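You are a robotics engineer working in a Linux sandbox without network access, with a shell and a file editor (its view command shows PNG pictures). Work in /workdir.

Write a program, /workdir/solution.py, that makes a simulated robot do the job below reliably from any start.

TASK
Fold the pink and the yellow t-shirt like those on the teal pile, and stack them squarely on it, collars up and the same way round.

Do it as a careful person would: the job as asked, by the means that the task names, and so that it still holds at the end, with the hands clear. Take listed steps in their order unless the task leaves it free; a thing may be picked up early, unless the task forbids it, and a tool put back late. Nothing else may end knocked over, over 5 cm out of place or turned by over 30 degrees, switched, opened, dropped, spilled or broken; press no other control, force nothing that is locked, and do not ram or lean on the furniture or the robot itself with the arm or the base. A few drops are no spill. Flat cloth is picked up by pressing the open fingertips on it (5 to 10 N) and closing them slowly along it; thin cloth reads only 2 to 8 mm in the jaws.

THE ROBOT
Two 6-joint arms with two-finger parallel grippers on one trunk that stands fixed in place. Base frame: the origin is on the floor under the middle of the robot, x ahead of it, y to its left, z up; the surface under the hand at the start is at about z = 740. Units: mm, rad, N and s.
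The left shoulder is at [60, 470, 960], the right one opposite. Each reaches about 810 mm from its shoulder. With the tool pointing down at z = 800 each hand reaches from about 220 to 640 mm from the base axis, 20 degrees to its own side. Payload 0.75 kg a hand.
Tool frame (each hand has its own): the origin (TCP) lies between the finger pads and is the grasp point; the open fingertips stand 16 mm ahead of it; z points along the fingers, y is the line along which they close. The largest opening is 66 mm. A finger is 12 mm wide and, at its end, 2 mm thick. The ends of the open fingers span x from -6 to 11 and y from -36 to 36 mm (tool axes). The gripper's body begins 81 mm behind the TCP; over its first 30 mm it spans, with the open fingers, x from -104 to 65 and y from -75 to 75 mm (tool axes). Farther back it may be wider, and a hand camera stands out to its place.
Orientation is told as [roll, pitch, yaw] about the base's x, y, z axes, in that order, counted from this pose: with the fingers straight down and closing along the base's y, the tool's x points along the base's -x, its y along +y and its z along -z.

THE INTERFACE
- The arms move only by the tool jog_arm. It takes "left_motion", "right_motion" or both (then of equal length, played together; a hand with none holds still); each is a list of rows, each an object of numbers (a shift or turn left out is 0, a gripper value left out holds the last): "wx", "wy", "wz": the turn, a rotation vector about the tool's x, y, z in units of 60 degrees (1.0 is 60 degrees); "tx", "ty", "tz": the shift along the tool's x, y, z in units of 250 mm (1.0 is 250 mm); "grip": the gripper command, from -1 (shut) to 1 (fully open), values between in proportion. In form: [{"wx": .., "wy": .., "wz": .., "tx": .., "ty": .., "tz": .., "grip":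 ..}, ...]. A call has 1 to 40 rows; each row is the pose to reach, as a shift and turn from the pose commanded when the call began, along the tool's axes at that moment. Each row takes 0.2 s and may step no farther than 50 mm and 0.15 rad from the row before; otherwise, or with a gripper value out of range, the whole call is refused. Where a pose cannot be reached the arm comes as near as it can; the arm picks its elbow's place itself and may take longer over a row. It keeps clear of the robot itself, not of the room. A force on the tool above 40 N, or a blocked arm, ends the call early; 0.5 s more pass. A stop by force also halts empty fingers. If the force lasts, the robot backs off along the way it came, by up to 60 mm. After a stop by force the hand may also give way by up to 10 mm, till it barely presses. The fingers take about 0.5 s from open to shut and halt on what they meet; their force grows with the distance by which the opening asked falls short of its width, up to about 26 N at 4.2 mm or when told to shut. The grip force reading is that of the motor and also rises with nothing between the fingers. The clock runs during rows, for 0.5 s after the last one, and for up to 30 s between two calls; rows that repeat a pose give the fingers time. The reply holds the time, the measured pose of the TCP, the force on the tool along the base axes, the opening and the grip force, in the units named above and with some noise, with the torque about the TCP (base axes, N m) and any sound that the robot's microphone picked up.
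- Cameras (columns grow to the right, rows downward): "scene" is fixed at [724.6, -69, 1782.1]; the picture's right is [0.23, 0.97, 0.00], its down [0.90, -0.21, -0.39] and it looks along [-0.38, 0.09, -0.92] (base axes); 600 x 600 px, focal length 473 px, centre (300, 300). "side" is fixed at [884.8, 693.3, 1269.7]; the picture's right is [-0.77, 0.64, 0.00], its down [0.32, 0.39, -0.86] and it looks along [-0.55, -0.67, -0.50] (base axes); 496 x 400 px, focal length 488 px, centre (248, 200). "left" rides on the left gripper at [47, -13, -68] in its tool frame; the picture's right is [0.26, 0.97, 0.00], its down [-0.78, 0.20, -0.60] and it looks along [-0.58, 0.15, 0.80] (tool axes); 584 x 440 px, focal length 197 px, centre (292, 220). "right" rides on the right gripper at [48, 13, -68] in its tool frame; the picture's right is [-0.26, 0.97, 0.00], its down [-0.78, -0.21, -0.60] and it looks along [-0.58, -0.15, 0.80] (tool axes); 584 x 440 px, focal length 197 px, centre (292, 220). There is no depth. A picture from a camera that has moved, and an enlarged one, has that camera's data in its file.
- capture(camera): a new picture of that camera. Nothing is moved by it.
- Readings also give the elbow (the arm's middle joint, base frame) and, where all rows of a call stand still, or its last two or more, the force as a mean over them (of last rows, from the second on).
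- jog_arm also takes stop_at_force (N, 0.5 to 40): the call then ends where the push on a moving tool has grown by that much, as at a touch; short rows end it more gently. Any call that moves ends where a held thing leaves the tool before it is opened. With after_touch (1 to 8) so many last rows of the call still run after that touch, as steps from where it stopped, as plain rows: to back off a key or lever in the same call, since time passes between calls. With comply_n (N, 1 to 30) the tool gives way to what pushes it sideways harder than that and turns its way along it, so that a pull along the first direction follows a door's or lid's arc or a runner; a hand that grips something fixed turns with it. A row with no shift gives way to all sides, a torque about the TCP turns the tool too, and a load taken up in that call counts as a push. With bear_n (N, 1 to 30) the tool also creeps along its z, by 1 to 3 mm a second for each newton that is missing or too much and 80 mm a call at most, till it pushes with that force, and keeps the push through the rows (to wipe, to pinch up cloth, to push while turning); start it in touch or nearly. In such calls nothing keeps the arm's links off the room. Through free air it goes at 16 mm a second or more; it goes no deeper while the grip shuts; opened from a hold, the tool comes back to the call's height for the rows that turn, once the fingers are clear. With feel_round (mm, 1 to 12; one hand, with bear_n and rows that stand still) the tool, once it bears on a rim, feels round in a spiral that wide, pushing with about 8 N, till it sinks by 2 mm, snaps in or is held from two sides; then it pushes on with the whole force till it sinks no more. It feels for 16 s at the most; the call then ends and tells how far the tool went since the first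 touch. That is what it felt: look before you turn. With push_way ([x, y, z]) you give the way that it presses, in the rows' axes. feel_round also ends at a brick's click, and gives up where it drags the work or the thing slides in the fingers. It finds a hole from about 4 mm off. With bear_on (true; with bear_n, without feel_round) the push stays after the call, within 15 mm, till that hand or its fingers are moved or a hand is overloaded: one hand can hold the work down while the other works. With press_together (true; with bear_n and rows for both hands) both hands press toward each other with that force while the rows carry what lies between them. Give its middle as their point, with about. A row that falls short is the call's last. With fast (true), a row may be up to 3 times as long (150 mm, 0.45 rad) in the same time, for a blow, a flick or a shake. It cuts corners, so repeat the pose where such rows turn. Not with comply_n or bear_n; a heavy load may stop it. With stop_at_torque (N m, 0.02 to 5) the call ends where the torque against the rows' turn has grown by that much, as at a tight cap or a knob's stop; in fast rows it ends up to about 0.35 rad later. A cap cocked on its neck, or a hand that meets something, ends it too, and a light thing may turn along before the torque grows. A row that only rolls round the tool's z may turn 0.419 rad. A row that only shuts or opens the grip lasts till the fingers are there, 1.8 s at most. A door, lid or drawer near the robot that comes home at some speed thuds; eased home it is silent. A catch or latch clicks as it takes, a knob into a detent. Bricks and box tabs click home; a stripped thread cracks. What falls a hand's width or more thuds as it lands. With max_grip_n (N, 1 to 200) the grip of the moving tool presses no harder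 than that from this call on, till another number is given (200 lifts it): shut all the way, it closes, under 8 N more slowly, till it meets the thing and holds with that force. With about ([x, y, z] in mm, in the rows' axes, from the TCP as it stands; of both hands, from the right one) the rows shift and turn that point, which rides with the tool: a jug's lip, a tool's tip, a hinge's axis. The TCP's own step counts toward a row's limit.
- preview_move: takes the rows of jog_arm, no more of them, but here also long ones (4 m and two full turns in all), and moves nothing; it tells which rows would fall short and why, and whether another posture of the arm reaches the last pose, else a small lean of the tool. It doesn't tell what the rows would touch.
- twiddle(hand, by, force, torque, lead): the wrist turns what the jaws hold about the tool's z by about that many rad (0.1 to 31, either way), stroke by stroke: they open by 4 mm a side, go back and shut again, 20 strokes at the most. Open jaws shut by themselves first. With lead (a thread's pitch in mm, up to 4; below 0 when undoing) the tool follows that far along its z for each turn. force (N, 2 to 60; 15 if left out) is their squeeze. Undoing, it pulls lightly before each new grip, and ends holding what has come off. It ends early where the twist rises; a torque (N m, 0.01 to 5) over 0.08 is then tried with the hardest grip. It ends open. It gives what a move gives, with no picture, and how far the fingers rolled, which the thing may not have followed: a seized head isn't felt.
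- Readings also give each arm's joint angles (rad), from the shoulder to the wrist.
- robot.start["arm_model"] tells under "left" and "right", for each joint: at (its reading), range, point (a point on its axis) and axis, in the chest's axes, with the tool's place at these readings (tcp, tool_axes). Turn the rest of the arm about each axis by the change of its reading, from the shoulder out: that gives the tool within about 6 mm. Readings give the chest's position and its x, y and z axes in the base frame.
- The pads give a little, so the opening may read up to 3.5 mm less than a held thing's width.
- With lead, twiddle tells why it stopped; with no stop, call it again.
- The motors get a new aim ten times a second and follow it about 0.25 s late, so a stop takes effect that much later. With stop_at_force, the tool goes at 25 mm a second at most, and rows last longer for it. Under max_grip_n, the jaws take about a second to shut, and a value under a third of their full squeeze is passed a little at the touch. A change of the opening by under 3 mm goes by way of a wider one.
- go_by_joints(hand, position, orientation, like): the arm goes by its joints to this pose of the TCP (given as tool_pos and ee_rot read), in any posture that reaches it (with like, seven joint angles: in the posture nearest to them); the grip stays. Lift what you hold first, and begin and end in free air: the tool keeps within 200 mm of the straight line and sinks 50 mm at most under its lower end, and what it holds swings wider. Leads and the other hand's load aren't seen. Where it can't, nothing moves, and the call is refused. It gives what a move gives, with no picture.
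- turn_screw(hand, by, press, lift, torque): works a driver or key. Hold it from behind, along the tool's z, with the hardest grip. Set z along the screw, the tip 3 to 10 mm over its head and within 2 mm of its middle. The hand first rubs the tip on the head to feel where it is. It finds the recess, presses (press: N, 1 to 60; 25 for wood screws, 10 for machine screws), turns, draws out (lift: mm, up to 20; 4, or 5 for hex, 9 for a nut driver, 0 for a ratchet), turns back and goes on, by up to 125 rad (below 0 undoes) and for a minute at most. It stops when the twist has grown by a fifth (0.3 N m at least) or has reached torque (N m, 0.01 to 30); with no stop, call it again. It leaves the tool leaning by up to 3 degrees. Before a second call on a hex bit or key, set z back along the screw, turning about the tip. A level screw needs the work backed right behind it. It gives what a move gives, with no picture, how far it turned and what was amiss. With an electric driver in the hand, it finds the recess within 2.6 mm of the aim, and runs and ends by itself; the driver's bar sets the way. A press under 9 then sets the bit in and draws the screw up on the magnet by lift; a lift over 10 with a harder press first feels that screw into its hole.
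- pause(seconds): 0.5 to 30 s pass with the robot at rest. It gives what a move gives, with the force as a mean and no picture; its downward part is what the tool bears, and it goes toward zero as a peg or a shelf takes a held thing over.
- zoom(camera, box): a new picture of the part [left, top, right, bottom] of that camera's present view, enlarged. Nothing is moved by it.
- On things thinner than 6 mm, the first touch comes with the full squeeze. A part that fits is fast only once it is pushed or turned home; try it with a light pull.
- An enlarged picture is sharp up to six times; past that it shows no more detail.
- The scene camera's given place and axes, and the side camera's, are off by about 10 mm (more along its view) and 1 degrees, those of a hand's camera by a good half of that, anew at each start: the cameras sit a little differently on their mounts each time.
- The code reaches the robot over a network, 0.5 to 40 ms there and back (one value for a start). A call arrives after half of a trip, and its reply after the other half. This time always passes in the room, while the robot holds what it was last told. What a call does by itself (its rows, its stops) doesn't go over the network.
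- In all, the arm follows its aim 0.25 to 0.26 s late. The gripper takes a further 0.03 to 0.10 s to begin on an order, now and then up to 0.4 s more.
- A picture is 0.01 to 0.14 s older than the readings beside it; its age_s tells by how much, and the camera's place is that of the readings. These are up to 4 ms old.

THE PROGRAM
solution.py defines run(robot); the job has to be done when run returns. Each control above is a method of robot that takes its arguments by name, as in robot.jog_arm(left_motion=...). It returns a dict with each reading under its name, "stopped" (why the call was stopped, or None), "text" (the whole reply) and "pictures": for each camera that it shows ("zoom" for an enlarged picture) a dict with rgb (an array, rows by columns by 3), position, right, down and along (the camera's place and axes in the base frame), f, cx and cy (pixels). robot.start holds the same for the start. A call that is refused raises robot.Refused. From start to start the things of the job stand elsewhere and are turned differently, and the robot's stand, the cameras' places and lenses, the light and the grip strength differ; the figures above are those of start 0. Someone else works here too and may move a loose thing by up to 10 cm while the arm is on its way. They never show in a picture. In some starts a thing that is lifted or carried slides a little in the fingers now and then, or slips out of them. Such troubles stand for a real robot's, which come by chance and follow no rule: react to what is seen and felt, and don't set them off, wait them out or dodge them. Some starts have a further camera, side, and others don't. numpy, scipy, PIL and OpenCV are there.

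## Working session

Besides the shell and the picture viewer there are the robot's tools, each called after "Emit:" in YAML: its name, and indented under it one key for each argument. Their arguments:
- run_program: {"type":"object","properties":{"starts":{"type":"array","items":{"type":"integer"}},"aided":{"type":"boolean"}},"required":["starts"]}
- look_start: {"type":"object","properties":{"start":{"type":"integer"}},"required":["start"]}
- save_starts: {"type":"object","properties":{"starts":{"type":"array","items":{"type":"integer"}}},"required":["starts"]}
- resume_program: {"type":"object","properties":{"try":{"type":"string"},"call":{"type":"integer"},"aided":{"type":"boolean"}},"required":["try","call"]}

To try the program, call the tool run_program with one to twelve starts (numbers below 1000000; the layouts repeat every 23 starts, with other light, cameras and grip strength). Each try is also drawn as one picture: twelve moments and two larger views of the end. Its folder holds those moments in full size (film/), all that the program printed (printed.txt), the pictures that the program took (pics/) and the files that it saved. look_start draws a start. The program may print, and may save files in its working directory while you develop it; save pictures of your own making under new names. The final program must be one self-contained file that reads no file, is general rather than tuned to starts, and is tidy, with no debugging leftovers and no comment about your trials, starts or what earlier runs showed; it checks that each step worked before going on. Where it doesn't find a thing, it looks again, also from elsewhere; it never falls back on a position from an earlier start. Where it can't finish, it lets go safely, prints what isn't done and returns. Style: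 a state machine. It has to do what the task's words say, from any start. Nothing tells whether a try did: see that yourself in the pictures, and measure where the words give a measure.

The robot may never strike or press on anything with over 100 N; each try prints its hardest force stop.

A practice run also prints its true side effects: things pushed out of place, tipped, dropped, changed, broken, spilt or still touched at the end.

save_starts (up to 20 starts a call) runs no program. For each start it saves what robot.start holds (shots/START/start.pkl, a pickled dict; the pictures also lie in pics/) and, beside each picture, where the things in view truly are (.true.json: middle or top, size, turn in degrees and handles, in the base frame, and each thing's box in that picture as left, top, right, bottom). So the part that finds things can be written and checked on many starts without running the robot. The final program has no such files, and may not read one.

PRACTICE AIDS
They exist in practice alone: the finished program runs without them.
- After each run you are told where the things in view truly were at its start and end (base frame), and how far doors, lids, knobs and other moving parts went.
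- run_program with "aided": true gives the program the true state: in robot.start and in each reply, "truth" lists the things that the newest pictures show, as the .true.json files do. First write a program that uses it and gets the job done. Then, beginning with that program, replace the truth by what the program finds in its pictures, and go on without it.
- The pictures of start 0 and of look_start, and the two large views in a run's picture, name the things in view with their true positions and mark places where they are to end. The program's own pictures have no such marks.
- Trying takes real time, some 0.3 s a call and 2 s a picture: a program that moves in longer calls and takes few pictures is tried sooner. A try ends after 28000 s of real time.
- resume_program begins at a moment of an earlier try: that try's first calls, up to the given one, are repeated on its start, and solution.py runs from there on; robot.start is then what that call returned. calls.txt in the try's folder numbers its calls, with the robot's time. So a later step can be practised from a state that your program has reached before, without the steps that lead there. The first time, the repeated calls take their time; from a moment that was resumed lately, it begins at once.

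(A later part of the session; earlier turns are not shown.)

```bash
cd /workdir && sed -n 1,420p src/c_job.py
```

```text
# ----------------------------------------------------------------- the job

NEAREST_X = 260.            # nearer than this the hands would meet the robot's stand
STRIP_WIDTH = 178.          # of a shirt with both sides folded in; it settles a little wider
FOLDED_HEIGHT = 21.
SCOOP_DEPTH = 48.           # how far from its open end a folded shirt is first taken
MAX_PICKS, MAX_SPREADS, MAX_TURNS, MAX_RETRIES = 12, 11, 5, 3
PATIENCE = 1000.            # seconds after which no shirt is begun anew
LOOSE, FOLDED, STACKED = range(3)
Layer = namedtuple('Layer', 'colour size offset')


def hem_hand(frame):
    """The hand on whose side the hem of a shirt with this frame lies."""
    return LEFT if frame.axes[0, 1] > 0 else RIGHT


class Shirt:
    def __init__(self, colour):
        self.colour = colour
        self.stage = LOOSE
        self.hand = None        # the hand on whose side it is shaken out
        self.keeper = None      # the hand that took hold of it last
        self.at_hem = None      # the hand at a hem corner, once the other has the shoulder above it
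        self.shift = 0.         # how far to the left it is laid down next
        self.span = 0.          # distance between the hands with the cloth taut
        self.collar = 0.        # direction in which the collar lies
        self.box = None         # its outline once it is folded
        self.depth = 0.         # how far from its open end it is then held
        self.set_aside = False
        self.tidy = False
        self.visits = Counter()


class Job:
    """A state machine: each state is a method that returns the next state, or None at the end."""

    def __init__(self, robot):
        self.arms, self.eyes = Arms(robot), Eyes(robot, 'scene', np.zeros(6))
        self.shirts = [Shirt('pink'), Shirt('yellow')]
        self.edge = self.near = 0.      # x of the table's edge, and of the nearest place to work at
        self.free = None                # a bare place on the table
        self.home = self.pile = None    # the pile's own place, and its frame while it is away from there
        self.layers = [Layer('teal', vec(PILE_LENGTH, PILE_WIDTH), vec(0, 0))]
        self.given_up = False

    @property
    def shirt(self):
        """The shirt that is dealt with next."""
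        return min(self.shirts, key=lambda shirt: (shirt.stage, shirt.set_aside))

    @property
    def top(self):
        return PILE_HEIGHT + FOLDED_HEIGHT * (len(self.layers) - 1)

    @property
    def laying_x(self):
        """Where the hands end when they lay the shirt out, so that its far side stays in reach."""
        return min(self.near + 25, 410)

    @property
    def overhang(self):
        return max(0, self.edge + 18 - self.laying_x)

    @property
    def ready_place(self):
        """Where a folded shirt lies to be taken up by both hands."""
        x = max(self.edge + 92, 435)
        return vec(x, min(165, crossing(x - 58) + 42))

    @property
    def stacking_place(self):
        x = max(self.edge + 70, 430)
        return vec(x, -min(195, crossing(x + 52, 58) + 55))

    def run(self, state):
        failures = Counter()
        while state:
            try:
                failures[state], state = 0, state()
            except Mishap as mishap:
                print(f'{state.__name__}: {mishap}')
                failures[state] += 1
                state = self.recover(state, failures[state])

    def recover(self, state, failures):
        """The state to go on with after this one has failed so many times in a row."""
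        shaking_out = state in (self.pick, self.trail, self.stretch, self.spread, self.first_side)
        if shaking_out and len(self.arms.holding()) == 1 and self.shirt.visits['trail'] < MAX_RETRIES:
            return self.trail
        self.put_down()
        if shaking_out:
            return self.plan
        if state in (self.turn_over, self.second_side, self.square_up, self.halve):
            return state if failures < MAX_RETRIES else self.plan
        if state == self.smooth:
            return self.swing
        if state == self.lift:
            return self.begin_anew
        if state in (self.flip, self.withdraw):
            return self.inspect
        if failures < MAX_RETRIES + 2 * (state == self.scoop):
            return state
        if state in (self.calibrate, self.make_room):
            return self.plan
        self.given_up = True
        return self.report if state in (self.survey, self.return_pile) else self.plan

    def plan(self):
        """Choose the next part of the job."""
        stage = self.shirt.stage
        if stage == FOLDED and not self.given_up:
            return self.bring if self.pile else self.fetch_pile
        if self.pile:
            return self.return_pile
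        return self.pick if stage == LOOSE and not self.given_up else self.report

    def begin_anew(self):
        self.shirt.stage = LOOSE
        return self.plan

    def report(self):
        for shirt in self.shirts:
            if shirt.stage != STACKED or not shirt.tidy:
                lack = ('folded and stacked', 'stacked', 'lying squarely on the pile')[shirt.stage]
                print(f'not done: the {shirt.colour} shirt is not {lack}')
        if self.pile:
            print('not done: the pile is not back in its place')

    # ------------------------------------------------------------ helpers

    def lift_hands(self, held):
        """Raise both hands; those that hold nothing open first and then go aside."""
        aim, empty = self.arms.aim, [h for h in HANDS if h not in held]
        self.arms.move(Leg({h: aim[h].shifted(z=3) for h in empty}, 0., rows=3),
                       Leg({h: at(h, aim[h].tip[:2], max(180, self.arms.height(h))) for h in HANDS}), aside(*empty))

    def put_down(self):
        """Lay down what the hands hold, open them and clear the table."""
        arms = self.arms
        for _ in range(MAX_RETRIES):
            try:
                arms.unwind()
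                held = arms.holding()
                self.lift_hands(held)
                if held:
                    ys = {h: 110 * SIDE[h] * (len(held) - 1) + 90 * bool(self.pile) for h in held}
                    arms.move(Leg({h: at(h, (self.near + 170, ys[h]), 480) for h in held}),
                              Leg({h: at(h, (self.near + 70, ys[h]), 30) for h in held}))
                    arms.release(*held)
                return
            except Mishap as mishap:
                print(f'put_down: {mishap}')

    def look_down(self, hand, xy, colour, height):
        """Look for the cloth with a hand's camera, from above xy."""
        arms = self.arms
        turning = [Leg({hand: at(hand, xy, 280, tilt=37, roll=roll)}, OPEN, step=110) for roll in (70, 155)]
        arms.move(*turning, rest(1))
        eyes = Eyes(arms.robot, hand, arms.camera_error(hand))
        eyes.learn_table(vec(self.edge + 220, xy[1]))
        patch = eyes.look(colour, height)
        arms.move(turning[0], parked(hand))
        return patch

    def see(self, colour=None, height=4.):
        """The cloth of this colour; if it is not found, look with the arms out of the way, then from the hands."""
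        colour, arms = colour or self.shirt.colour, self.arms
        patch, empty = self.eyes.look(colour, height), [h for h in HANDS if not arms.holds(h)]
        if patch is None and empty:
            arms.move(parked(*empty))
            patch = self.eyes.look(colour, height)
        for hand in empty if len(empty) == 2 else ():
            patch = patch or self.look_down(hand, vec(self.edge + 250, 350 * SIDE[hand]), colour, height)
        if patch is None:
            raise Mishap(f'no {colour} cloth is in view')
        return patch

    def see_pile(self):
        """The frame of the pile, as told by its top layer."""
        layer = self.layers[-1]
        patch = self.see(layer.colour, self.top - 3)
        if patch.outline[:, 0].min() < self.edge + 10:      # what is dark beside it is the floor, which hides nothing
            patch.edges = patch.outline
        if len(patch.edges) < .8 * len(patch.outline):
            patch = self.look_down(RIGHT, patch.middle, layer.colour, self.top - 3) or patch
        frame = patch.top_of_pile(layer.size)
        return frame._replace(origin=frame.origin - layer.offset)

    def pinch(self, patch, wishes, opening=.1, top=0.):
        """Pinch cloth that lies at the height top; wishes gives (point, heading, tilt) for each hand."""
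        def poses(shares):
            return {h: pressing(h, points[h], top, shares[h], *wishes[h][1:]).shifted(*-lag[h]) for h in wishes}

        arms, light = self.arms, dict.fromkeys(wishes, .1)
        push, lag = dict.fromkeys(wishes, 1.), dict.fromkeys(wishes, np.zeros(3))
        for attempt in range(MAX_RETRIES):
            grip, points = opening + .15 * attempt, {}
            for hand, (point, *posture) in wishes.items():
                jaw = at(hand, point, top, *posture).axes[:2, 1] * 16.5 * (grip + 1)
                points[hand] = patch.inside(point, 8 + 4 * attempt, jaw)
                if overreach(hand, points[hand]) > 25:
                    raise Mishap(f'the cloth at {points[hand].round()} is beyond the {hand} hand')
            if not attempt:
                arms.move(Leg(raised(poses(light), 90), grip, step=110), Leg(raised(poses(light), 45)))
                most = {h: np.interp(norm(points[h] - SHOULDER[h][:2]), [280, 420], [3, 15]) for h in wishes}
                lag = {h: np.clip(arms.lag(h), (-6, -6, 0), (6, 6, most[h])) for h in wishes}
                if not arms.holding():
                    self.eyes.require_unmoved(patch)
            reopen = [Leg({h: arms.aim[h].shifted(z=12) for h in wishes}, grip, rows=2)] if attempt else []
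            touching, pressed = poses(light), poses(push)
            try:
                arms.move(*reopen, Leg(raised(touching, 22)), Leg(touching), Leg(pressed, step=SLOW_STEP),
                          Leg(raised(pressed, -1), SHUT, SLOW_STEP))
            except Mishap:
                push = {h: push[h] - .25 for h in wishes}
                continue
            push = {h: push[h] + np.clip((12 - arms.support(h)) / 10, .1, .7) for h in wishes}
            least = TWO_LAYERS if attempt < MAX_RETRIES - 1 else HELD_WIDTH
            wishes = {h: wish for h, wish in wishes.items() if arms.opening(h) < least}
            if not wishes:
                return
        raise Mishap('the fingers did not catch the cloth')

    def pinch_both(self, patch, wishes, opening=.1):
        """Pinch with both hands or with neither, so that the cloth stays as it lies."""
        try:
            self.pinch(patch, wishes, opening)
        except Mishap:
            if self.arms.holding():
                self.arms.let_go(*self.arms.holding())
            raise

    def within_reach(self, hand, points, slack):
        """Those of the points at which the hand can pinch."""
        return points[(points[:, 0] > max(self.edge, NEAREST_X)) & (overreach(hand, points) < slack)
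                      & (norm(points - SHOULDER[hand][:2]) > 250)]

    def area_of(self, patch):
        """The area of a shirt that has been laid out, with the part that is hidden at the table's edge."""
        return patch.area + 420 * self.overhang

    def turn_back_overhang(self):
        """Fold the held edge onto the table; hanging over, it would pull the shirt to the floor."""
        if self.overhang > 10:
            self.fold_over(dict.fromkeys(HANDS, vec(2 * self.overhang, 0)), .5)

    def lay(self, ends, hang, end_height=6.):
        """Swing the shirt, which hangs this long, outward, let it touch down and draw it toward the robot up to ends."""
        def both(ahead, height, step=70.):
            return Leg({h: at(h, ends[h] + vec(ahead, 0), height) for h in HANDS}, step=step)

        out = min(hang + 50, *(farthest_x(h, ends[h][1], hang + 15) - ends[h][0] for h in HANDS))
        self.arms.move(both(max(out - 330, 405 - self.laying_x), hang + 60), rest(4), both(out, hang + 15, 145), rest(1),
                       both(out, hang - 35), both(55, end_height + 65, 80),
                       Leg({h: at(h, ends[h], end_height, radial(h, ends[h]) / 2) for h in HANDS}, step=40))
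        self.arms.require_hold(*HANDS)

    def fold_over(self, ways, outward=1.):
        """Carry what the hands hold over in an arc; outward is how far the fingers point away from the shoulder."""
        def arc(hand, k):
            xy = self.arms.measured(hand).tip[:2] + ways[hand] * (2 * k + 1 - np.cos(np.pi * k)) / 4
            return at(hand, xy, .4 * norm(ways[hand]) * np.sin(np.pi * k) + 12 * k, outward * radial(hand, xy))

        self.arms.move(*(Leg({h: arc(h, k) for h in ways}, step=45) for k in np.linspace(0, 1, 9)[1:]))

    def slide(self, hand, patch, start, goal, top, heading, force=8.):
        """Press the open fingertips on a thing this high, with this force at least, and draw it along."""
        def above(xy, height, **leg):
            return Leg(raised({hand: at(hand, xy, top, heading, 25)}, height), OPEN, **leg)

        def press(xy):
            nonlocal level
            for _ in range(6):
                arms.move(Leg({hand: pressing(hand, xy, level, 1, heading, 25)}, step=45))
                lack = force - arms.support(hand)
                if lack < 3 or level < top - 45:
                    break
                level -= min(lack, 8)

        arms, level = self.arms, top - 4
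        arms.move(above(start, 110, step=110), above(start, 45, rows=2))
        if patch:
            self.eyes.require_unmoved(patch)
        arms.move(above(start, 0, rows=2))
        press(start)
        began = arms.measured(hand).tip[:2]
        for share in .15, .55, 1:
            press(start + share * (goal - start))
        press(goal + np.clip(goal - start - (arms.measured(hand).tip[:2] - began), -45, 45))
        end = arms.measured(hand).tip[:2]
        arms.move(above(end, 20, rows=2), above(end, 120), parked(hand))

    def shove(self, patch, spots, pivot, way, turn):
        """Press the shut fingertips on two spots of the cloth, shift it by way and turn it about the pivot."""
        def tips(k):
            frame = Frame(pivot + k * (way + 10 * unit(way)), 1.07 * k * turn)
            return {h: at(h, frame.point(*spots[h] - pivot), -8, -70 * SIDE[h], 38).shifted(z=-lag[h]) for h in HANDS}

        arms, lag = self.arms, dict.fromkeys(HANDS, 0.)
        arms.move(Leg(raised(tips(0), 100), SHUT, step=110), Leg(raised(tips(0), 55)))
        lag = {h: np.clip(arms.lag(h)[2], 0, 12) for h in HANDS}
        self.eyes.require_unmoved(patch)
        arms.move(Leg(tips(0), rows=3), *(Leg(tips(k), step=30) for k in np.linspace(0, 1, 7)[1:]),
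                  Leg(raised(tips(1), 100)), aside(*HANDS))

    def slide_pile(self, goal, tolerance):
        """Slide the pile until it lies at the goal."""
        def in_reach(xy):
            return xy - max(0, overreach(RIGHT, xy) + 8) * toward(radial(RIGHT, xy))

        for _ in range(5):
            self.pile = self.see_pile()
            start = end = self.pile.origin
            if self.home is None:
                self.home = start
            if norm(goal - start) < tolerance:
                return
            if norm(in_reach(goal) - in_reach(start)) < 70:
                end = goal
            elif overreach(RIGHT, start) > 15:
                end = in_reach(start) - 10 * toward(radial(RIGHT, start))
            else:
                end = in_reach(start + (1.04 if len(self.layers) == 1 else 1) * (goal - start))
            offset = max(in_reach(start) - start, in_reach(end) - end, key=norm)
            before = self.eyes.patch(self.eyes.whole, self.layers[-1].colour, self.top - 3)
            self.slide(RIGHT, before, start + offset, end + offset, self.top - 4 * len(self.layers), 20,
                       15 if len(self.layers) > 1 else 10)
        raise Mishap('the pile does not slide into place')

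    # ------------------------------------------------------------ getting ready

    def survey(self):
        """Find the table's edge, the shirts and a free place between them."""
        self.arms.move(parked(*HANDS))
        self.edge = self.eyes.table_edge()
        self.near = max(self.edge, NEAREST_X + 15)
        spans = {shirt: self.see(shirt.colour).outline[:, 1] for shirt in self.shirts}
        left, right = self.shirts = sorted(spans, key=lambda shirt: -spans[shirt].mean())
        left.hand, right.hand = HANDS
        self.free = vec(max(self.edge + 80, 410), np.clip((spans[left].min() + spans[right].max()) / 2, -50, 50))
        return self.calibrate

    def feel_table(self, poses):
        """Lower the shut fingers step by step until the table holds them; gives each hand's reading there."""
        arms, touches = self.arms, {}
        arms.move(Leg(raised(poses, 70), SHUT, step=110), Leg(raised(poses, 22), rows=2))
        for height in range(15, -42, -7):
            before = {h: arms.measured(h).tip[2] for h in poses if h not in touches}
            if before:
                arms.move(Leg({h: poses[h].shifted(z=height) for h in before}))
                touches.update({h: arms.read(h) for h in before
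                                if before[h] - arms.measured(h).tip[2] < 2.5 and arms.support(h) > 5})
        arms.move(Leg(raised(poses, 70)))
        return touches.items()

    def calibrate(self):
        """Show the fingertips to the camera and touch the table, to learn the errors of the joints and the camera."""
        arms, eyes, (x, y) = self.arms, self.eyes, self.free
        sightings, touches = [], []
        for roll, places in ((-90, [(620, 320, 45), (x + 70, 215, 5)]),
                             (90, [(x + 40, 300, -90), (690, 110, -55), (x + 20, 75, -95)])):
            arms.move(aside(*HANDS))
            for out, across, heading in places:
                arms.move(Leg({h: at(h, (out, across * SIDE[h]), 170, heading * SIDE[h], 80, roll * SIDE[h])
                               for h in HANDS}, SHUT, step=110), rest(1))
                picture = eyes.zoom((out, 0), 2.5 * across + 330)
                sightings += [(h, arms.read(h), picture, eyes.fingertip(picture, arms.read(h))) for h in HANDS]
        sightings = [sighting for sighting in sightings if sighting[3] is not None]
        arms.move(Leg({h: at(h, (x, y + 130 * SIDE[h]), 200) for h in HANDS}, step=110))
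        for out, across, heading, tilt in ((0, 110, -45, -10), (0, 70, -90, 45), (60, 80, -40, 40), (50, 110, 5, 30)):
            touches += self.feel_table({h: at(h, (x + out, y + across * SIDE[h]), 0, heading * SIDE[h], tilt)
                                        for h in HANDS})
        arms.move(aside(*HANDS), parked(*HANDS))
        offsets, eyes.error = fit_errors(sightings, touches)
        arms.set_offsets(offsets)
        self.edge = eyes.table_edge()
        self.near = max(self.edge, NEAREST_X + 15)
        return self.make_room

    def make_room(self):
        """Slide the waiting shirt outward, off the part of the table that folding needs."""
        waiting = self.shirts[1]
        patch, side = self.see(waiting.colour, 15), SIDE[waiting.hand]
        lack = np.interp(self.near, [300, 440], [320, 390]) - (side * patch.outline[:, 1]).min()
        if lack > 20:
            start = np.maximum(patch.middle - vec(0, 30 * side), (min(330, patch.middle[0] + 45), -np.inf))
            self.slide(waiting.hand, patch, start, start + vec(0, side * lack), 16, 0, 5)
        return self.plan

    # ------------------------------------------------------------ shaking out

    def pick(self):
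        """Pinch the tip of cloth that sticks out most."""
        shirt = self.shirt
        shirt.visits = Counter(pick=shirt.visits['pick'] + 1, flip=shirt.visits['flip'])
        if shirt.visits['pick'] > MAX_PICKS or self.arms.reply['t'] > PATIENCE:
            self.given_up = True
            return self.plan
        patch = self.see(height=8)
        for hand in shirt.hand, OTHER[shirt.hand]:
            outline = self.within_reach(hand, patch.edges, 0)
            if len(outline):
                tip = outline[norm(outline - patch.middle).argmax()]
                self.pinch(patch, {hand: (patch.inside(tip, 14),)}, .4)
                return self.trail
        self.arms.move(parked(*HANDS))
        raise Mishap('no part of the shirt is seen in reach')

    def trail(self):
        """Hang the shirt from one hand, trail it on the table and pinch its far end with the other."""
        arms, shirt = self.arms, self.shirt
        shirt.visits['trail'] += 1
        if not arms.holding() or shirt.visits['trail'] > MAX_RETRIES:
            raise Mishap('no good hold was found')
        hand = arms.holding()[0]
        other, side = OTHER[hand], SIDE[hand]
        x, y = np.clip(self.edge + 130, 370, 545), -110 * side
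        way, height = (np.interp(x, [450, 545], [570, 530]), 35) if hand == shirt.hand else (470, 100)
        self.lift_hands([hand])
```

```bash
cd /workdir && sed -n 421,1000p src/c_job.py
```

```text
        arms.move(Leg({hand: at(hand, (x - 30, y + 250 * side), 530)}, step=90), Leg({hand: at(hand, (x, y), 525)}),
                  rest(4), Leg({hand: at(hand, (x, y + 70 * side), 445)}, step=50),
                  Leg({hand: at(hand, (max(x, self.edge + 130), y + way * side), height, -45 * side, 20)}, step=60))
        arms.require_hold(hand)
        patch = self.see(height=8)
        outline = self.within_reach(other, patch.edges, 15)
        if not len(outline):
            raise Mishap('the trailing end is out of reach')
        self.pinch(patch, {other: (outline[norm(outline - arms.aim[hand].tip[:2]).argmax()],)}, .15)
        shirt.keeper, shirt.at_hem, shirt.shift = other, None, 0.
        return self.stretch

    def stretch(self):
        """Draw the hands apart until the cloth is taut, to learn how far apart they hold it."""
        arms, shirt = self.arms, self.shirt
        asked, lift = min(335 if shirt.at_hem else 300, max(240, arms.span() + 40)), [Leg(raised(arms.aim, 90))]
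        while True:
            arms.move(*lift, Leg({h: at(h, (self.near / 2 + 350, SIDE[h] * asked / 2), 360, -30 * SIDE[h], 50)
                                  for h in HANDS}, rows=2, step=80), rest(1))
            if len(arms.holding()) == 1:
                return self.trail
            arms.require_hold(*HANDS)
            shirt.span = arms.span()
            if asked - shirt.span > 30 or asked > 520:
                shirt.visits['lay'] = 0
                return self.spread
            asked, lift = shirt.span + 66, []

    def next_hold(self, patch):
        """Which hand shifts to which point, which is at the hem if they then hold a side, and where to lay it next."""
        shirt, aim, hem, sleeve = self.shirt, self.arms.aim, patch.far_hem(), patch.far_sleeve()
        if hem:
            hand = OTHER[shirt.hand]
            lack = 95 - crossing(aim[hand].tip[0] + 240)
            return hand, hem.point(427, 155 * SIDE[hand]), None, -SIDE[hand] * np.clip(lack, 0, 150)
        if sleeve:
            hand = LEFT if sleeve.axes[:, 1].sum() < 0 else RIGHT
            return hand, sleeve.point(55, 148), OTHER[hand], 0.
        corner = patch.far_corner()
        if corner is not None and shirt.span > 440:
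            hand = min(HANDS, key=lambda h: norm(corner - aim[h].tip[:2]) - 40 * (h == shirt.keeper))
            return hand, corner, hand, 0.
        outline = patch.edges if len(patch.edges) else patch.outline
        return OTHER[shirt.keeper], outline[outline[:, 0].argmax()], None, 0.

    def spread(self):
        """Lay the shirt out and shift one hand, until it lies open with a side seam toward the robot."""
        arms, shirt = self.arms, self.shirt
        shirt.visits.update(['spread', 'lay'])
        if shirt.visits['spread'] > MAX_SPREADS:
            raise Mishap('no side of the shirt was found')
        hang = np.interp(shirt.span, [380, 440], [450, 365])
        if shirt.at_hem:
            hang = 385 if shirt.visits['turn'] else 410
        self.lay({h: vec(self.laying_x, shirt.shift + SIDE[h] * max(110, shirt.span / 2 - 11)) for h in HANDS},
                 hang, 12)
        patch = self.see()
        frame, fits = patch.far_side(shirt.at_hem)
        if fits[0] > .8 and fits[1] > .6 and abs(wrap(frame.angle - 90, 180)) < 22:
            shirt.at_hem = hem_hand(frame)
        if shirt.at_hem and self.area_of(patch) > 72000:
            self.turn_back_overhang()
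            arms.release(*HANDS)
            return self.turn_over
        hand, point, at_hem, shift = self.next_hold(patch)
        point = patch.inside(point, 14)
        lack = 25 - crossing(point[0]) - SIDE[hand] * point[1]
        nearer = np.clip(shirt.shift + SIDE[hand] * .8 * lack, -170, 170)
        if overreach(hand, point) > 12 and shirt.visits['lay'] < 3 and abs(nearer - shirt.shift) > 20:
            shirt.shift = nearer
            arms.move(Leg(raised(arms.aim, 90)))
            return self.spread
        self.turn_back_overhang()
        arms.let_go(hand)
        if overreach(hand, point) > 25 or norm(point - arms.aim[OTHER[hand]].tip[:2]) < 190:
            return self.trail
        self.pinch(patch, {hand: (point,)})
        shirt.keeper, shirt.at_hem, shirt.shift = hand, at_hem, shift
        return self.stretch

    # ------------------------------------------------------------ folding

    def turn_over(self):
        """Take the shirt by its far side, to turn it until it lies flat and face up, and then once more."""
        shirt, patch = self.shirt, self.see()
        shirt.visits['turn'] += 1
        if self.area_of(patch) < 65000 or shirt.visits['turn'] > MAX_TURNS:
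            return self.plan
        (frame, fits), sleeve = patch.far_side(shirt.at_hem), patch.far_sleeve()
        ready = min(fits) > .75 and self.area_of(patch) > 100000 and patch.print_share(frame, (75, 215), (-25, 60)) > .02
        if ready:
            shoulder = frame.point(np.clip(patch.extent(frame, 0, 90)[0], 12, 65) + 14, 86)
        elif fits[0] > .8 and fits[1] > .6:
            shoulder = frame.point(50, 132)
        elif sleeve and hem_hand(sleeve) == shirt.at_hem:
            frame, shoulder = sleeve, sleeve.point(50, 132)
        else:
            frame = Frame(patch.middle, 90 * SIDE[shirt.at_hem], -SIDE[shirt.at_hem])
            shoulder = patch.corner(frame, (-1, 1), norm(patch.outline - patch.corner(frame, (-1, -1))) < 275)
        shirt.at_hem = hem_hand(frame)
        points = {shirt.at_hem: patch.corner(frame, (1, 1)), OTHER[shirt.at_hem]: shoulder}
        if norm(points[LEFT] - points[RIGHT]) < (250 if shirt.visits['turn'] == 1 else 310):
            return self.plan
        self.pinch_both(patch, {h: (drawn_in(h, points[h]), radial(h, points[h]) / 3) for h in HANDS}, .15)
        shirt.shift = 20 * SIDE[shirt.at_hem]
        return self.first_side if ready else self.stretch

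    def first_side(self):
        """Lay the shirt face down with the near sleeve on top, and fold the near hem corner in."""
        arms, at_hem = self.arms, self.shirt.at_hem
        x, half = min(self.near + 75, 498), arms.span() / 2 - 5
        y = SIDE[at_hem] * (min(190, crossing(x - 12) - 8) - half)
        arms.move(Leg(raised(arms.aim, 60)))
        arms.require_hold(*HANDS)
        self.lay({h: vec(x - 57 * (h == at_hem), y + SIDE[h] * half) for h in HANDS}, 340)
        frame, fits = self.see().far_side(at_hem)
        if fits[0] > .6:
            flap = np.clip(-frame.local(arms.measured(at_hem).tip[:2])[1] - 72, 40, 82)
            self.fold_over({at_hem: 2 * flap * frame.axes[1]}, .5)
        arms.release(*HANDS)
        return self.second_side

    def second_side(self):
        """Fold the far side and its sleeve in, so that the shirt is as wide as the pile."""
        arms, shirt, patch = self.arms, self.shirt, self.see()
        frame, fits = patch.far_side(shirt.at_hem)
        folds = vec(*(patch.extent(frame, 1, down)[0] for down in (110, 250, 370)))
        cuff = patch.corner(frame, (0, 1), np.abs(frame.local(patch.outline)[:, 0] - 120) < 55)
        tucked = frame.local(cuff)[1] < 175 and shirt.visits['turn'] < 4
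        if min(fits) < .6 or folds.min() < -112 or folds.max() > -52 or np.ptp(folds) > 35 or tucked:
            return self.turn_over
        at_hem = shirt.at_hem = hem_hand(frame)
        starts = {at_hem: frame.point(np.clip(patch.extent(frame, 0, 138)[1], 390, 445) - 14, 148),
                  OTHER[at_hem]: patch.inside(cuff, 14)}
        self.pinch_both(patch, {h: (drawn_in(h, starts[h]),) for h in HANDS})
        held = {h: frame.local(arms.measured(h).tip[:2])[1] for h in HANDS}
        deeper = 2 * (90 - np.clip(folds.mean() + STRIP_WIDTH, 80, 97))
        self.fold_over({h: -(np.interp(held[h], [120, 140, 250], [65, 95, 250]) + deeper) * frame.axes[1] for h in HANDS})
        arms.release(*HANDS)
        shirt.collar = frame.angle + 180
        return self.square_up

    def square_up(self):
        """If need be, shove the strip clear of the table's edge, and its hem into the reach of both hands."""
        patch, side = self.see(height=8), SIDE[self.shirt.at_hem]
        frame, length, width = patch.box(90)
        if not (370 < length < 470 and 135 < width < 196):
            return self.plan
        corners = frame.point(side * vec(length / 2 - 16, -length / 2), width / 2 - 18)
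        if corners[:, 0].min() < self.near + 16 or overreach(OTHER[self.shirt.at_hem], corners[0]) > 15:
            x = max(frame.origin[0], self.near + 20 + width / 2)
            y = side * min(side * frame.origin[1], crossing(x - width / 2 + 18) + 14 - length / 2)
            self.shove(patch, {h: frame.point(175 * SIDE[h], 0) for h in HANDS}, frame.origin, vec(x, y) - frame.origin,
                       90 - frame.angle)
        return self.halve

    def halve(self):
        """Fold the hem over onto the shoulders."""
        arms, shirt, patch = self.arms, self.shirt, self.see(height=8)
        frame, length, width = patch.box(shirt.collar + 180)
        if not (370 < length < 470 and 135 < width < 205):
            return self.plan
        far, near, side = shirt.at_hem, OTHER[shirt.at_hem], SIDE[shirt.at_hem]
        frame = frame._replace(hand=-side)
        low, high = patch.extent(frame, 1, length / 2 - 25)
        across = {near: low + 18, far: high - 18}
        posture = {near: (75 * side, 46), far: (-70 * side, 30)}
        corners = {h: frame.point(patch.extent(frame, 0, across[h])[1] - 16, across[h]) for h in HANDS}
        self.pinch_both(patch, {h: (corners[h], *posture[h]) for h in HANDS}, .3)

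        def hem_at(along, height):
            return Leg({h: at(h, frame.point(along, .92 * across[h]), height, *posture[h]) for h in HANDS}, step=45)

        drawn = np.interp(frame.origin[0], [480, 550], [155, 180]) - side * frame.origin[1]
        arms.move(Leg(raised(arms.aim, 50)), hem_at(drawn - 15, 150), hem_at(drawn, 230))
        arms.require_hold(*HANDS)
        collar = np.clip(np.percentile(frame.local(self.see().outline)[:, 0], 1), drawn - 290, drawn - 230)
        arms.move(*(hem_at(collar + 266 - 137 * np.sin(a), 180 * np.cos(a) + 20 * np.sin(a))
                    for a in np.radians([0, 20, 40, 60, 75, 90])), hem_at(collar + 70, 22))
        arms.require_hold(*HANDS)
        arms.release(*HANDS)
        return self.smooth

    def smooth(self):
        """Hold the fold down with one hand and stroke the hem flat with the other, until few creases show."""
        arms, shirt, patch = self.arms, self.shirt, self.see(height=12)
        if shirt.visits['smooth'] and patch.creases < .18:
            return self.swing
        if shirt.visits['smooth'] == MAX_RETRIES:
            return self.swing if patch.creases < .28 else self.begin_anew
        held, start, tilt = (14, 52, 45) if shirt.visits['smooth'] else (22, 85, 35)
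        shirt.visits['smooth'] += 1
        frame, length, _ = patch.box(shirt.collar)
        hand = LEFT if frame.axes[0, 1] > 0 else RIGHT
        other, side = OTHER[hand], SIDE[hand]

        def stroking(along, across, height):
            return {hand: at(hand, frame.point(along - length / 2, across), height, -75 * side, tilt)}

        for across, grip in (0, OPEN), (-55, .3), (55, .3):
            holding = {other: at(other, frame.point(held - length / 2, across / 2), 0, 75 * side, 45)}
            arms.move(Leg({**raised(holding, 90), **stroking(110, across, 100)}, grip, step=110),
                      Leg({**raised(holding, 35), **stroking(start, across, 50)}),
                      Leg({**holding, **stroking(start, across, 22)}, step=30))
            height = 18 - np.clip(arms.lag(hand)[2], -4, 6)
            arms.move(*(Leg(stroking(along, across, height), step=25) for along in (start + 15, length + 35)),
                      Leg({**raised(holding, 90), **stroking(length + 55, across, 100)}))
        arms.move(aside(*HANDS))
        return self.smooth

    def swing(self):
        """Turn the folded shirt with two fingertips until it lies ready, its open end toward the robot."""
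        shirt, patch = self.shirt, self.see(height=12)
        frame, length, width = patch.box(shirt.collar)
        shirt.visits['swing'] += 1
        if not (180 < length < 255 and 135 < width < 212) or shirt.visits['swing'] > 6:
            return self.begin_anew
        shirt.collar, turn, way = frame.angle, wrap(180 - frame.angle), self.ready_place - frame.origin
        more_to_fold = any(other.stage == LOOSE for other in self.shirts if other is not shirt)
        if abs(turn) < 10 + 10 * more_to_fold and (norm(way) < 20 + 4 * shirt.visits['swing'] or more_to_fold):
            shirt.visits['swing'] = 0
            if more_to_fold:
                return self.set_aside
            shirt.stage, shirt.set_aside = FOLDED, False
            return self.scoop if self.pile else self.plan
        if abs(turn) > 40:
            spoke = frame.angle + 45 + 90 * round((45 - turn / 2 - frame.angle) / 90)
            spots = {h: frame.origin + 76 * SIDE[h] * toward(spoke) for h in HANDS}
        else:
            spots = {h: frame.point(np.interp(self.near, [340, 440], [0, 45]), -64 * SIDE[h]) for h in HANDS}
        x, y = Frame(frame.origin + way, turn).point(*spots[RIGHT] - frame.origin)
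        way[1] -= max(0, y + 10 - crossing(x))
        self.shove(patch, spots, frame.origin, way, turn)
        shirt.collar = 180.
        return self.swing

    def set_aside(self):
        """Slide the first folded shirt out of the way of the second."""
        shirt, patch = self.shirt, self.see(height=12)
        goal = vec(max(425, self.edge + 105), 500)
        self.slide(LEFT, patch, patch.middle, goal, 4, -20)
        shirt.stage, shirt.set_aside = FOLDED, True
        return self.plan

    # ------------------------------------------------------------ stacking

    def fetch_pile(self):
        """Slide the pile to where both hands reach it."""
        self.arms.move(parked(*HANDS))
        try:
            self.slide_pile(self.stacking_place, 22)
        except Moved:
            if norm(self.pile.origin - self.home) < 30:
                self.home = self.pile = None
            raise
        return self.plan

    def bring(self):
        """Slide a folded shirt that was set aside back to the pile."""
        patch = self.see(height=12)
        if norm(patch.middle - self.ready_place) > 70:
            self.slide(LEFT, patch, patch.middle, self.ready_place, 4, -20)
        return self.swing

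    def scoop(self):
        """Slip a finger under each side of the folded shirt and shut the hands."""
        arms, shirt, patch = self.arms, self.shirt, self.see(height=12)
        frame, length, width = shirt.box = patch.box(0)
        shirt.visits['scoop'] += 1
        shirt.depth = SCOOP_DEPTH + 12 * min(2, shirt.visits['scoop'] - 1)
        along, inside = shirt.depth - length / 2, max(46, width / 2 - 40)
        across = outside = max(width / 2, *np.abs(patch.extent(frame, 1, along, 14))) + 13
        arms.move(sides(frame, along, outside + 45, 170, 20, 90, grip=.85, step=100),
                  sides(frame, along, outside, 70, 52, 90, 60))
        self.eyes.require_unmoved(patch)
        eased = {LEFT: 3., RIGHT: 0.}

        def grazing(half):
            return {h: pose.shifted(z=eased[h]) for h, pose in sides(frame, along, half, -7, 52, 90, 60).poses.items()}

        arms.move(Leg(raised(grazing(outside), 25), step=50), Leg(grazing(outside), step=50, rows=3))
        eased = {h: eased[h] + arms.support(h) / 2.7 for h in HANDS}        # a finger that presses digs in and sticks
        try:
            for _ in range(16):
                arms.move(Leg(grazing(across), step=10))
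                eased[RIGHT] += 2 * (arms.support(RIGHT) > 13 and arms.lag(RIGHT)[2] > -2)
                if arms.lag(LEFT)[:2] @ frame.axes[1] > 10:
                    eased[LEFT] += 2
                elif across > inside:
                    across = max(inside, across - 10)
                else:
                    break
            arms.move(Leg(grazing(across + 1), SHUT))
            if min(map(arms.opening, HANDS)) < (BOTH_HALVES if shirt.visits['scoop'] < MAX_RETRIES else TWO_LAYERS):
                raise Mishap('the fingers did not get under the shirt')
        except Mishap:
            arms.move(Leg(raised(arms.aim, 4), .85), Leg(raised(grazing(outside + 10), 8), step=20))
            raise
        return self.lift

    def lift(self):
        """Draw the shirt taut and carry it, hanging, to the near end of the pile."""
        arms, top, (frame, length, width) = self.arms, self.top, self.shirt.box
        hang = length - self.shirt.depth
        start = length / 2 - hang
        for half in width / 2 - vec(34, 27, 20, 13):
            arms.move(sides(frame, start, half, 45, 72, 90, step=20))
            if 2 * half - arms.span() > 13:
                break
        self.shirt.span = arms.span() + 4
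        half = self.shirt.span / 2
        rise = sides(frame, start + 30, half, 120, 85, 120), sides(frame, start + 60, half, top + hang + 30, 85, 170)
        try:
            arms.move(*rise, sides(self.pile, -length / 2 - 21, half, top + hang + 36, 85, 180), rest(2))
            arms.require_hold(*HANDS)
        except Mishap:
            arms.move(rise[1], sides(frame, start + 60, half + 15, 60, 70, 90))
            raise
        return self.flip

    def flip(self):
        """Roll the hands over, so that the shirt comes down on the pile face up, its fold first."""
        arms, shirt = self.arms, self.shirt
        hang, end = shirt.box.length - shirt.depth, shirt.box.length / 2 - shirt.depth - 3
        skew = (arms.lag(LEFT) - arms.lag(RIGHT)) * vec(.5, 0, .5)
        legs = [sides(self.pile, end - back, shirt.span / 2, self.top + height, tilt, roll)
                for back, height, tilt, roll in ((hang + 18, hang - 4, 85, 195), (.63 * hang, .82 * hang, 82, 225),
                                                 (.21 * hang, .46 * hang, 77, 255), (0, 17, 70, 270))]
        try:
            arms.move(*(Leg({h: leg.poses[h].shifted(*-SIDE[h] * skew) for h in HANDS}, step=35) for leg in legs))
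        except Stopped:
            arms.move(legs[-1]._replace(step=SLOW_STEP))
        return self.withdraw

    def withdraw(self):
        """Draw each hand out sideways and stroke that side flat, while the other hand holds the pile down."""
        arms, held = self.arms, dict(self.arms.aim)
        here = Frame((held[LEFT].tip + held[RIGHT].tip)[:2] / 2, self.pile.angle)

        def off(hand, outward, up, unroll=20.):
            return {hand: held[hand].shifted(*outward * SIDE[hand] * here.axes[1], up).rolled(-unroll * SIDE[hand])}

        def leave(hand, sag):
            """The legs for one hand, whose arm sinks by sag as it draws back."""
            return (Leg(off(hand, 3, 12 + sag / 4, 0), AJAR, rows=3), Leg(off(hand, 60, 18 + sag, 0), step=20),
                    Leg(off(hand, 60, 55)), Leg(off(hand, -30, 55), SHUT),
                    Leg(off(hand, -30, sag / 2 - 3), step=30), Leg(off(hand, 55, sag - 2), step=20), Leg(off(hand, 60, 55)))

        arms.move(Leg(off(RIGHT, 6, -10, 0), rows=2), *leave(LEFT, 10))
        arms.move(Leg(off(LEFT, -5, 50)), Leg(off(LEFT, -5, -12), step=25), *leave(RIGHT, 0))
        arms.move(Leg({**off(LEFT, 5, 60), **off(RIGHT, 75, 60)}),
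                  *(sides(here, 0, 190, self.top + 185, 60, roll, step=100) for roll in (220, 110)), parked(*HANDS))
        return self.inspect

    def inspect(self):
        """See whether the shirt lies folded and face up, squarely on the pile."""
        shirt, pile, patch = self.shirt, self.pile, self.see(height=self.top + FOLDED_HEIGHT - 3)
        frame, length, width = patch.box(pile.angle)
        shirt.visits['flip'] += 1
        shirt.tidy = (norm(frame.origin - pile.origin) < 32 and abs(frame.angle - pile.angle) < 13
                      and 170 < length < 260 and 145 < width < 232 and patch.print_share(frame, (-90, 30), (-45, 45)) > .03)
        if not shirt.tidy and shirt.visits['flip'] < MAX_RETRIES and self.arms.reply['t'] < PATIENCE - 60:
            return self.unstack
        shirt.stage = STACKED
        self.layers.append(Layer(shirt.colour, vec(length, width), frame.origin - pile.origin))
        return self.plan

    def unstack(self):
        """Take a shirt that came down badly off the pile, to fold it anew."""
        patch = self.see(height=self.top)
        point = patch.inside(self.pile.point(-20, 40), 20)
        if np.abs(self.pile.local(point)).max() < PILE_WIDTH / 2:
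            self.pinch(patch, {RIGHT: (point,)}, top=self.top - 4)
            self.arms.move(Leg({RIGHT: at(RIGHT, point, self.top + 480)}))
            self.put_down()
        return self.begin_anew

    def return_pile(self):
        """Slide the pile back to where it was."""
        self.arms.move(parked(*HANDS))
        self.slide_pile(self.home, 20)
        self.pile = None
        return self.plan


def run(robot):
    job = Job(robot)
    job.run(job.survey)
```

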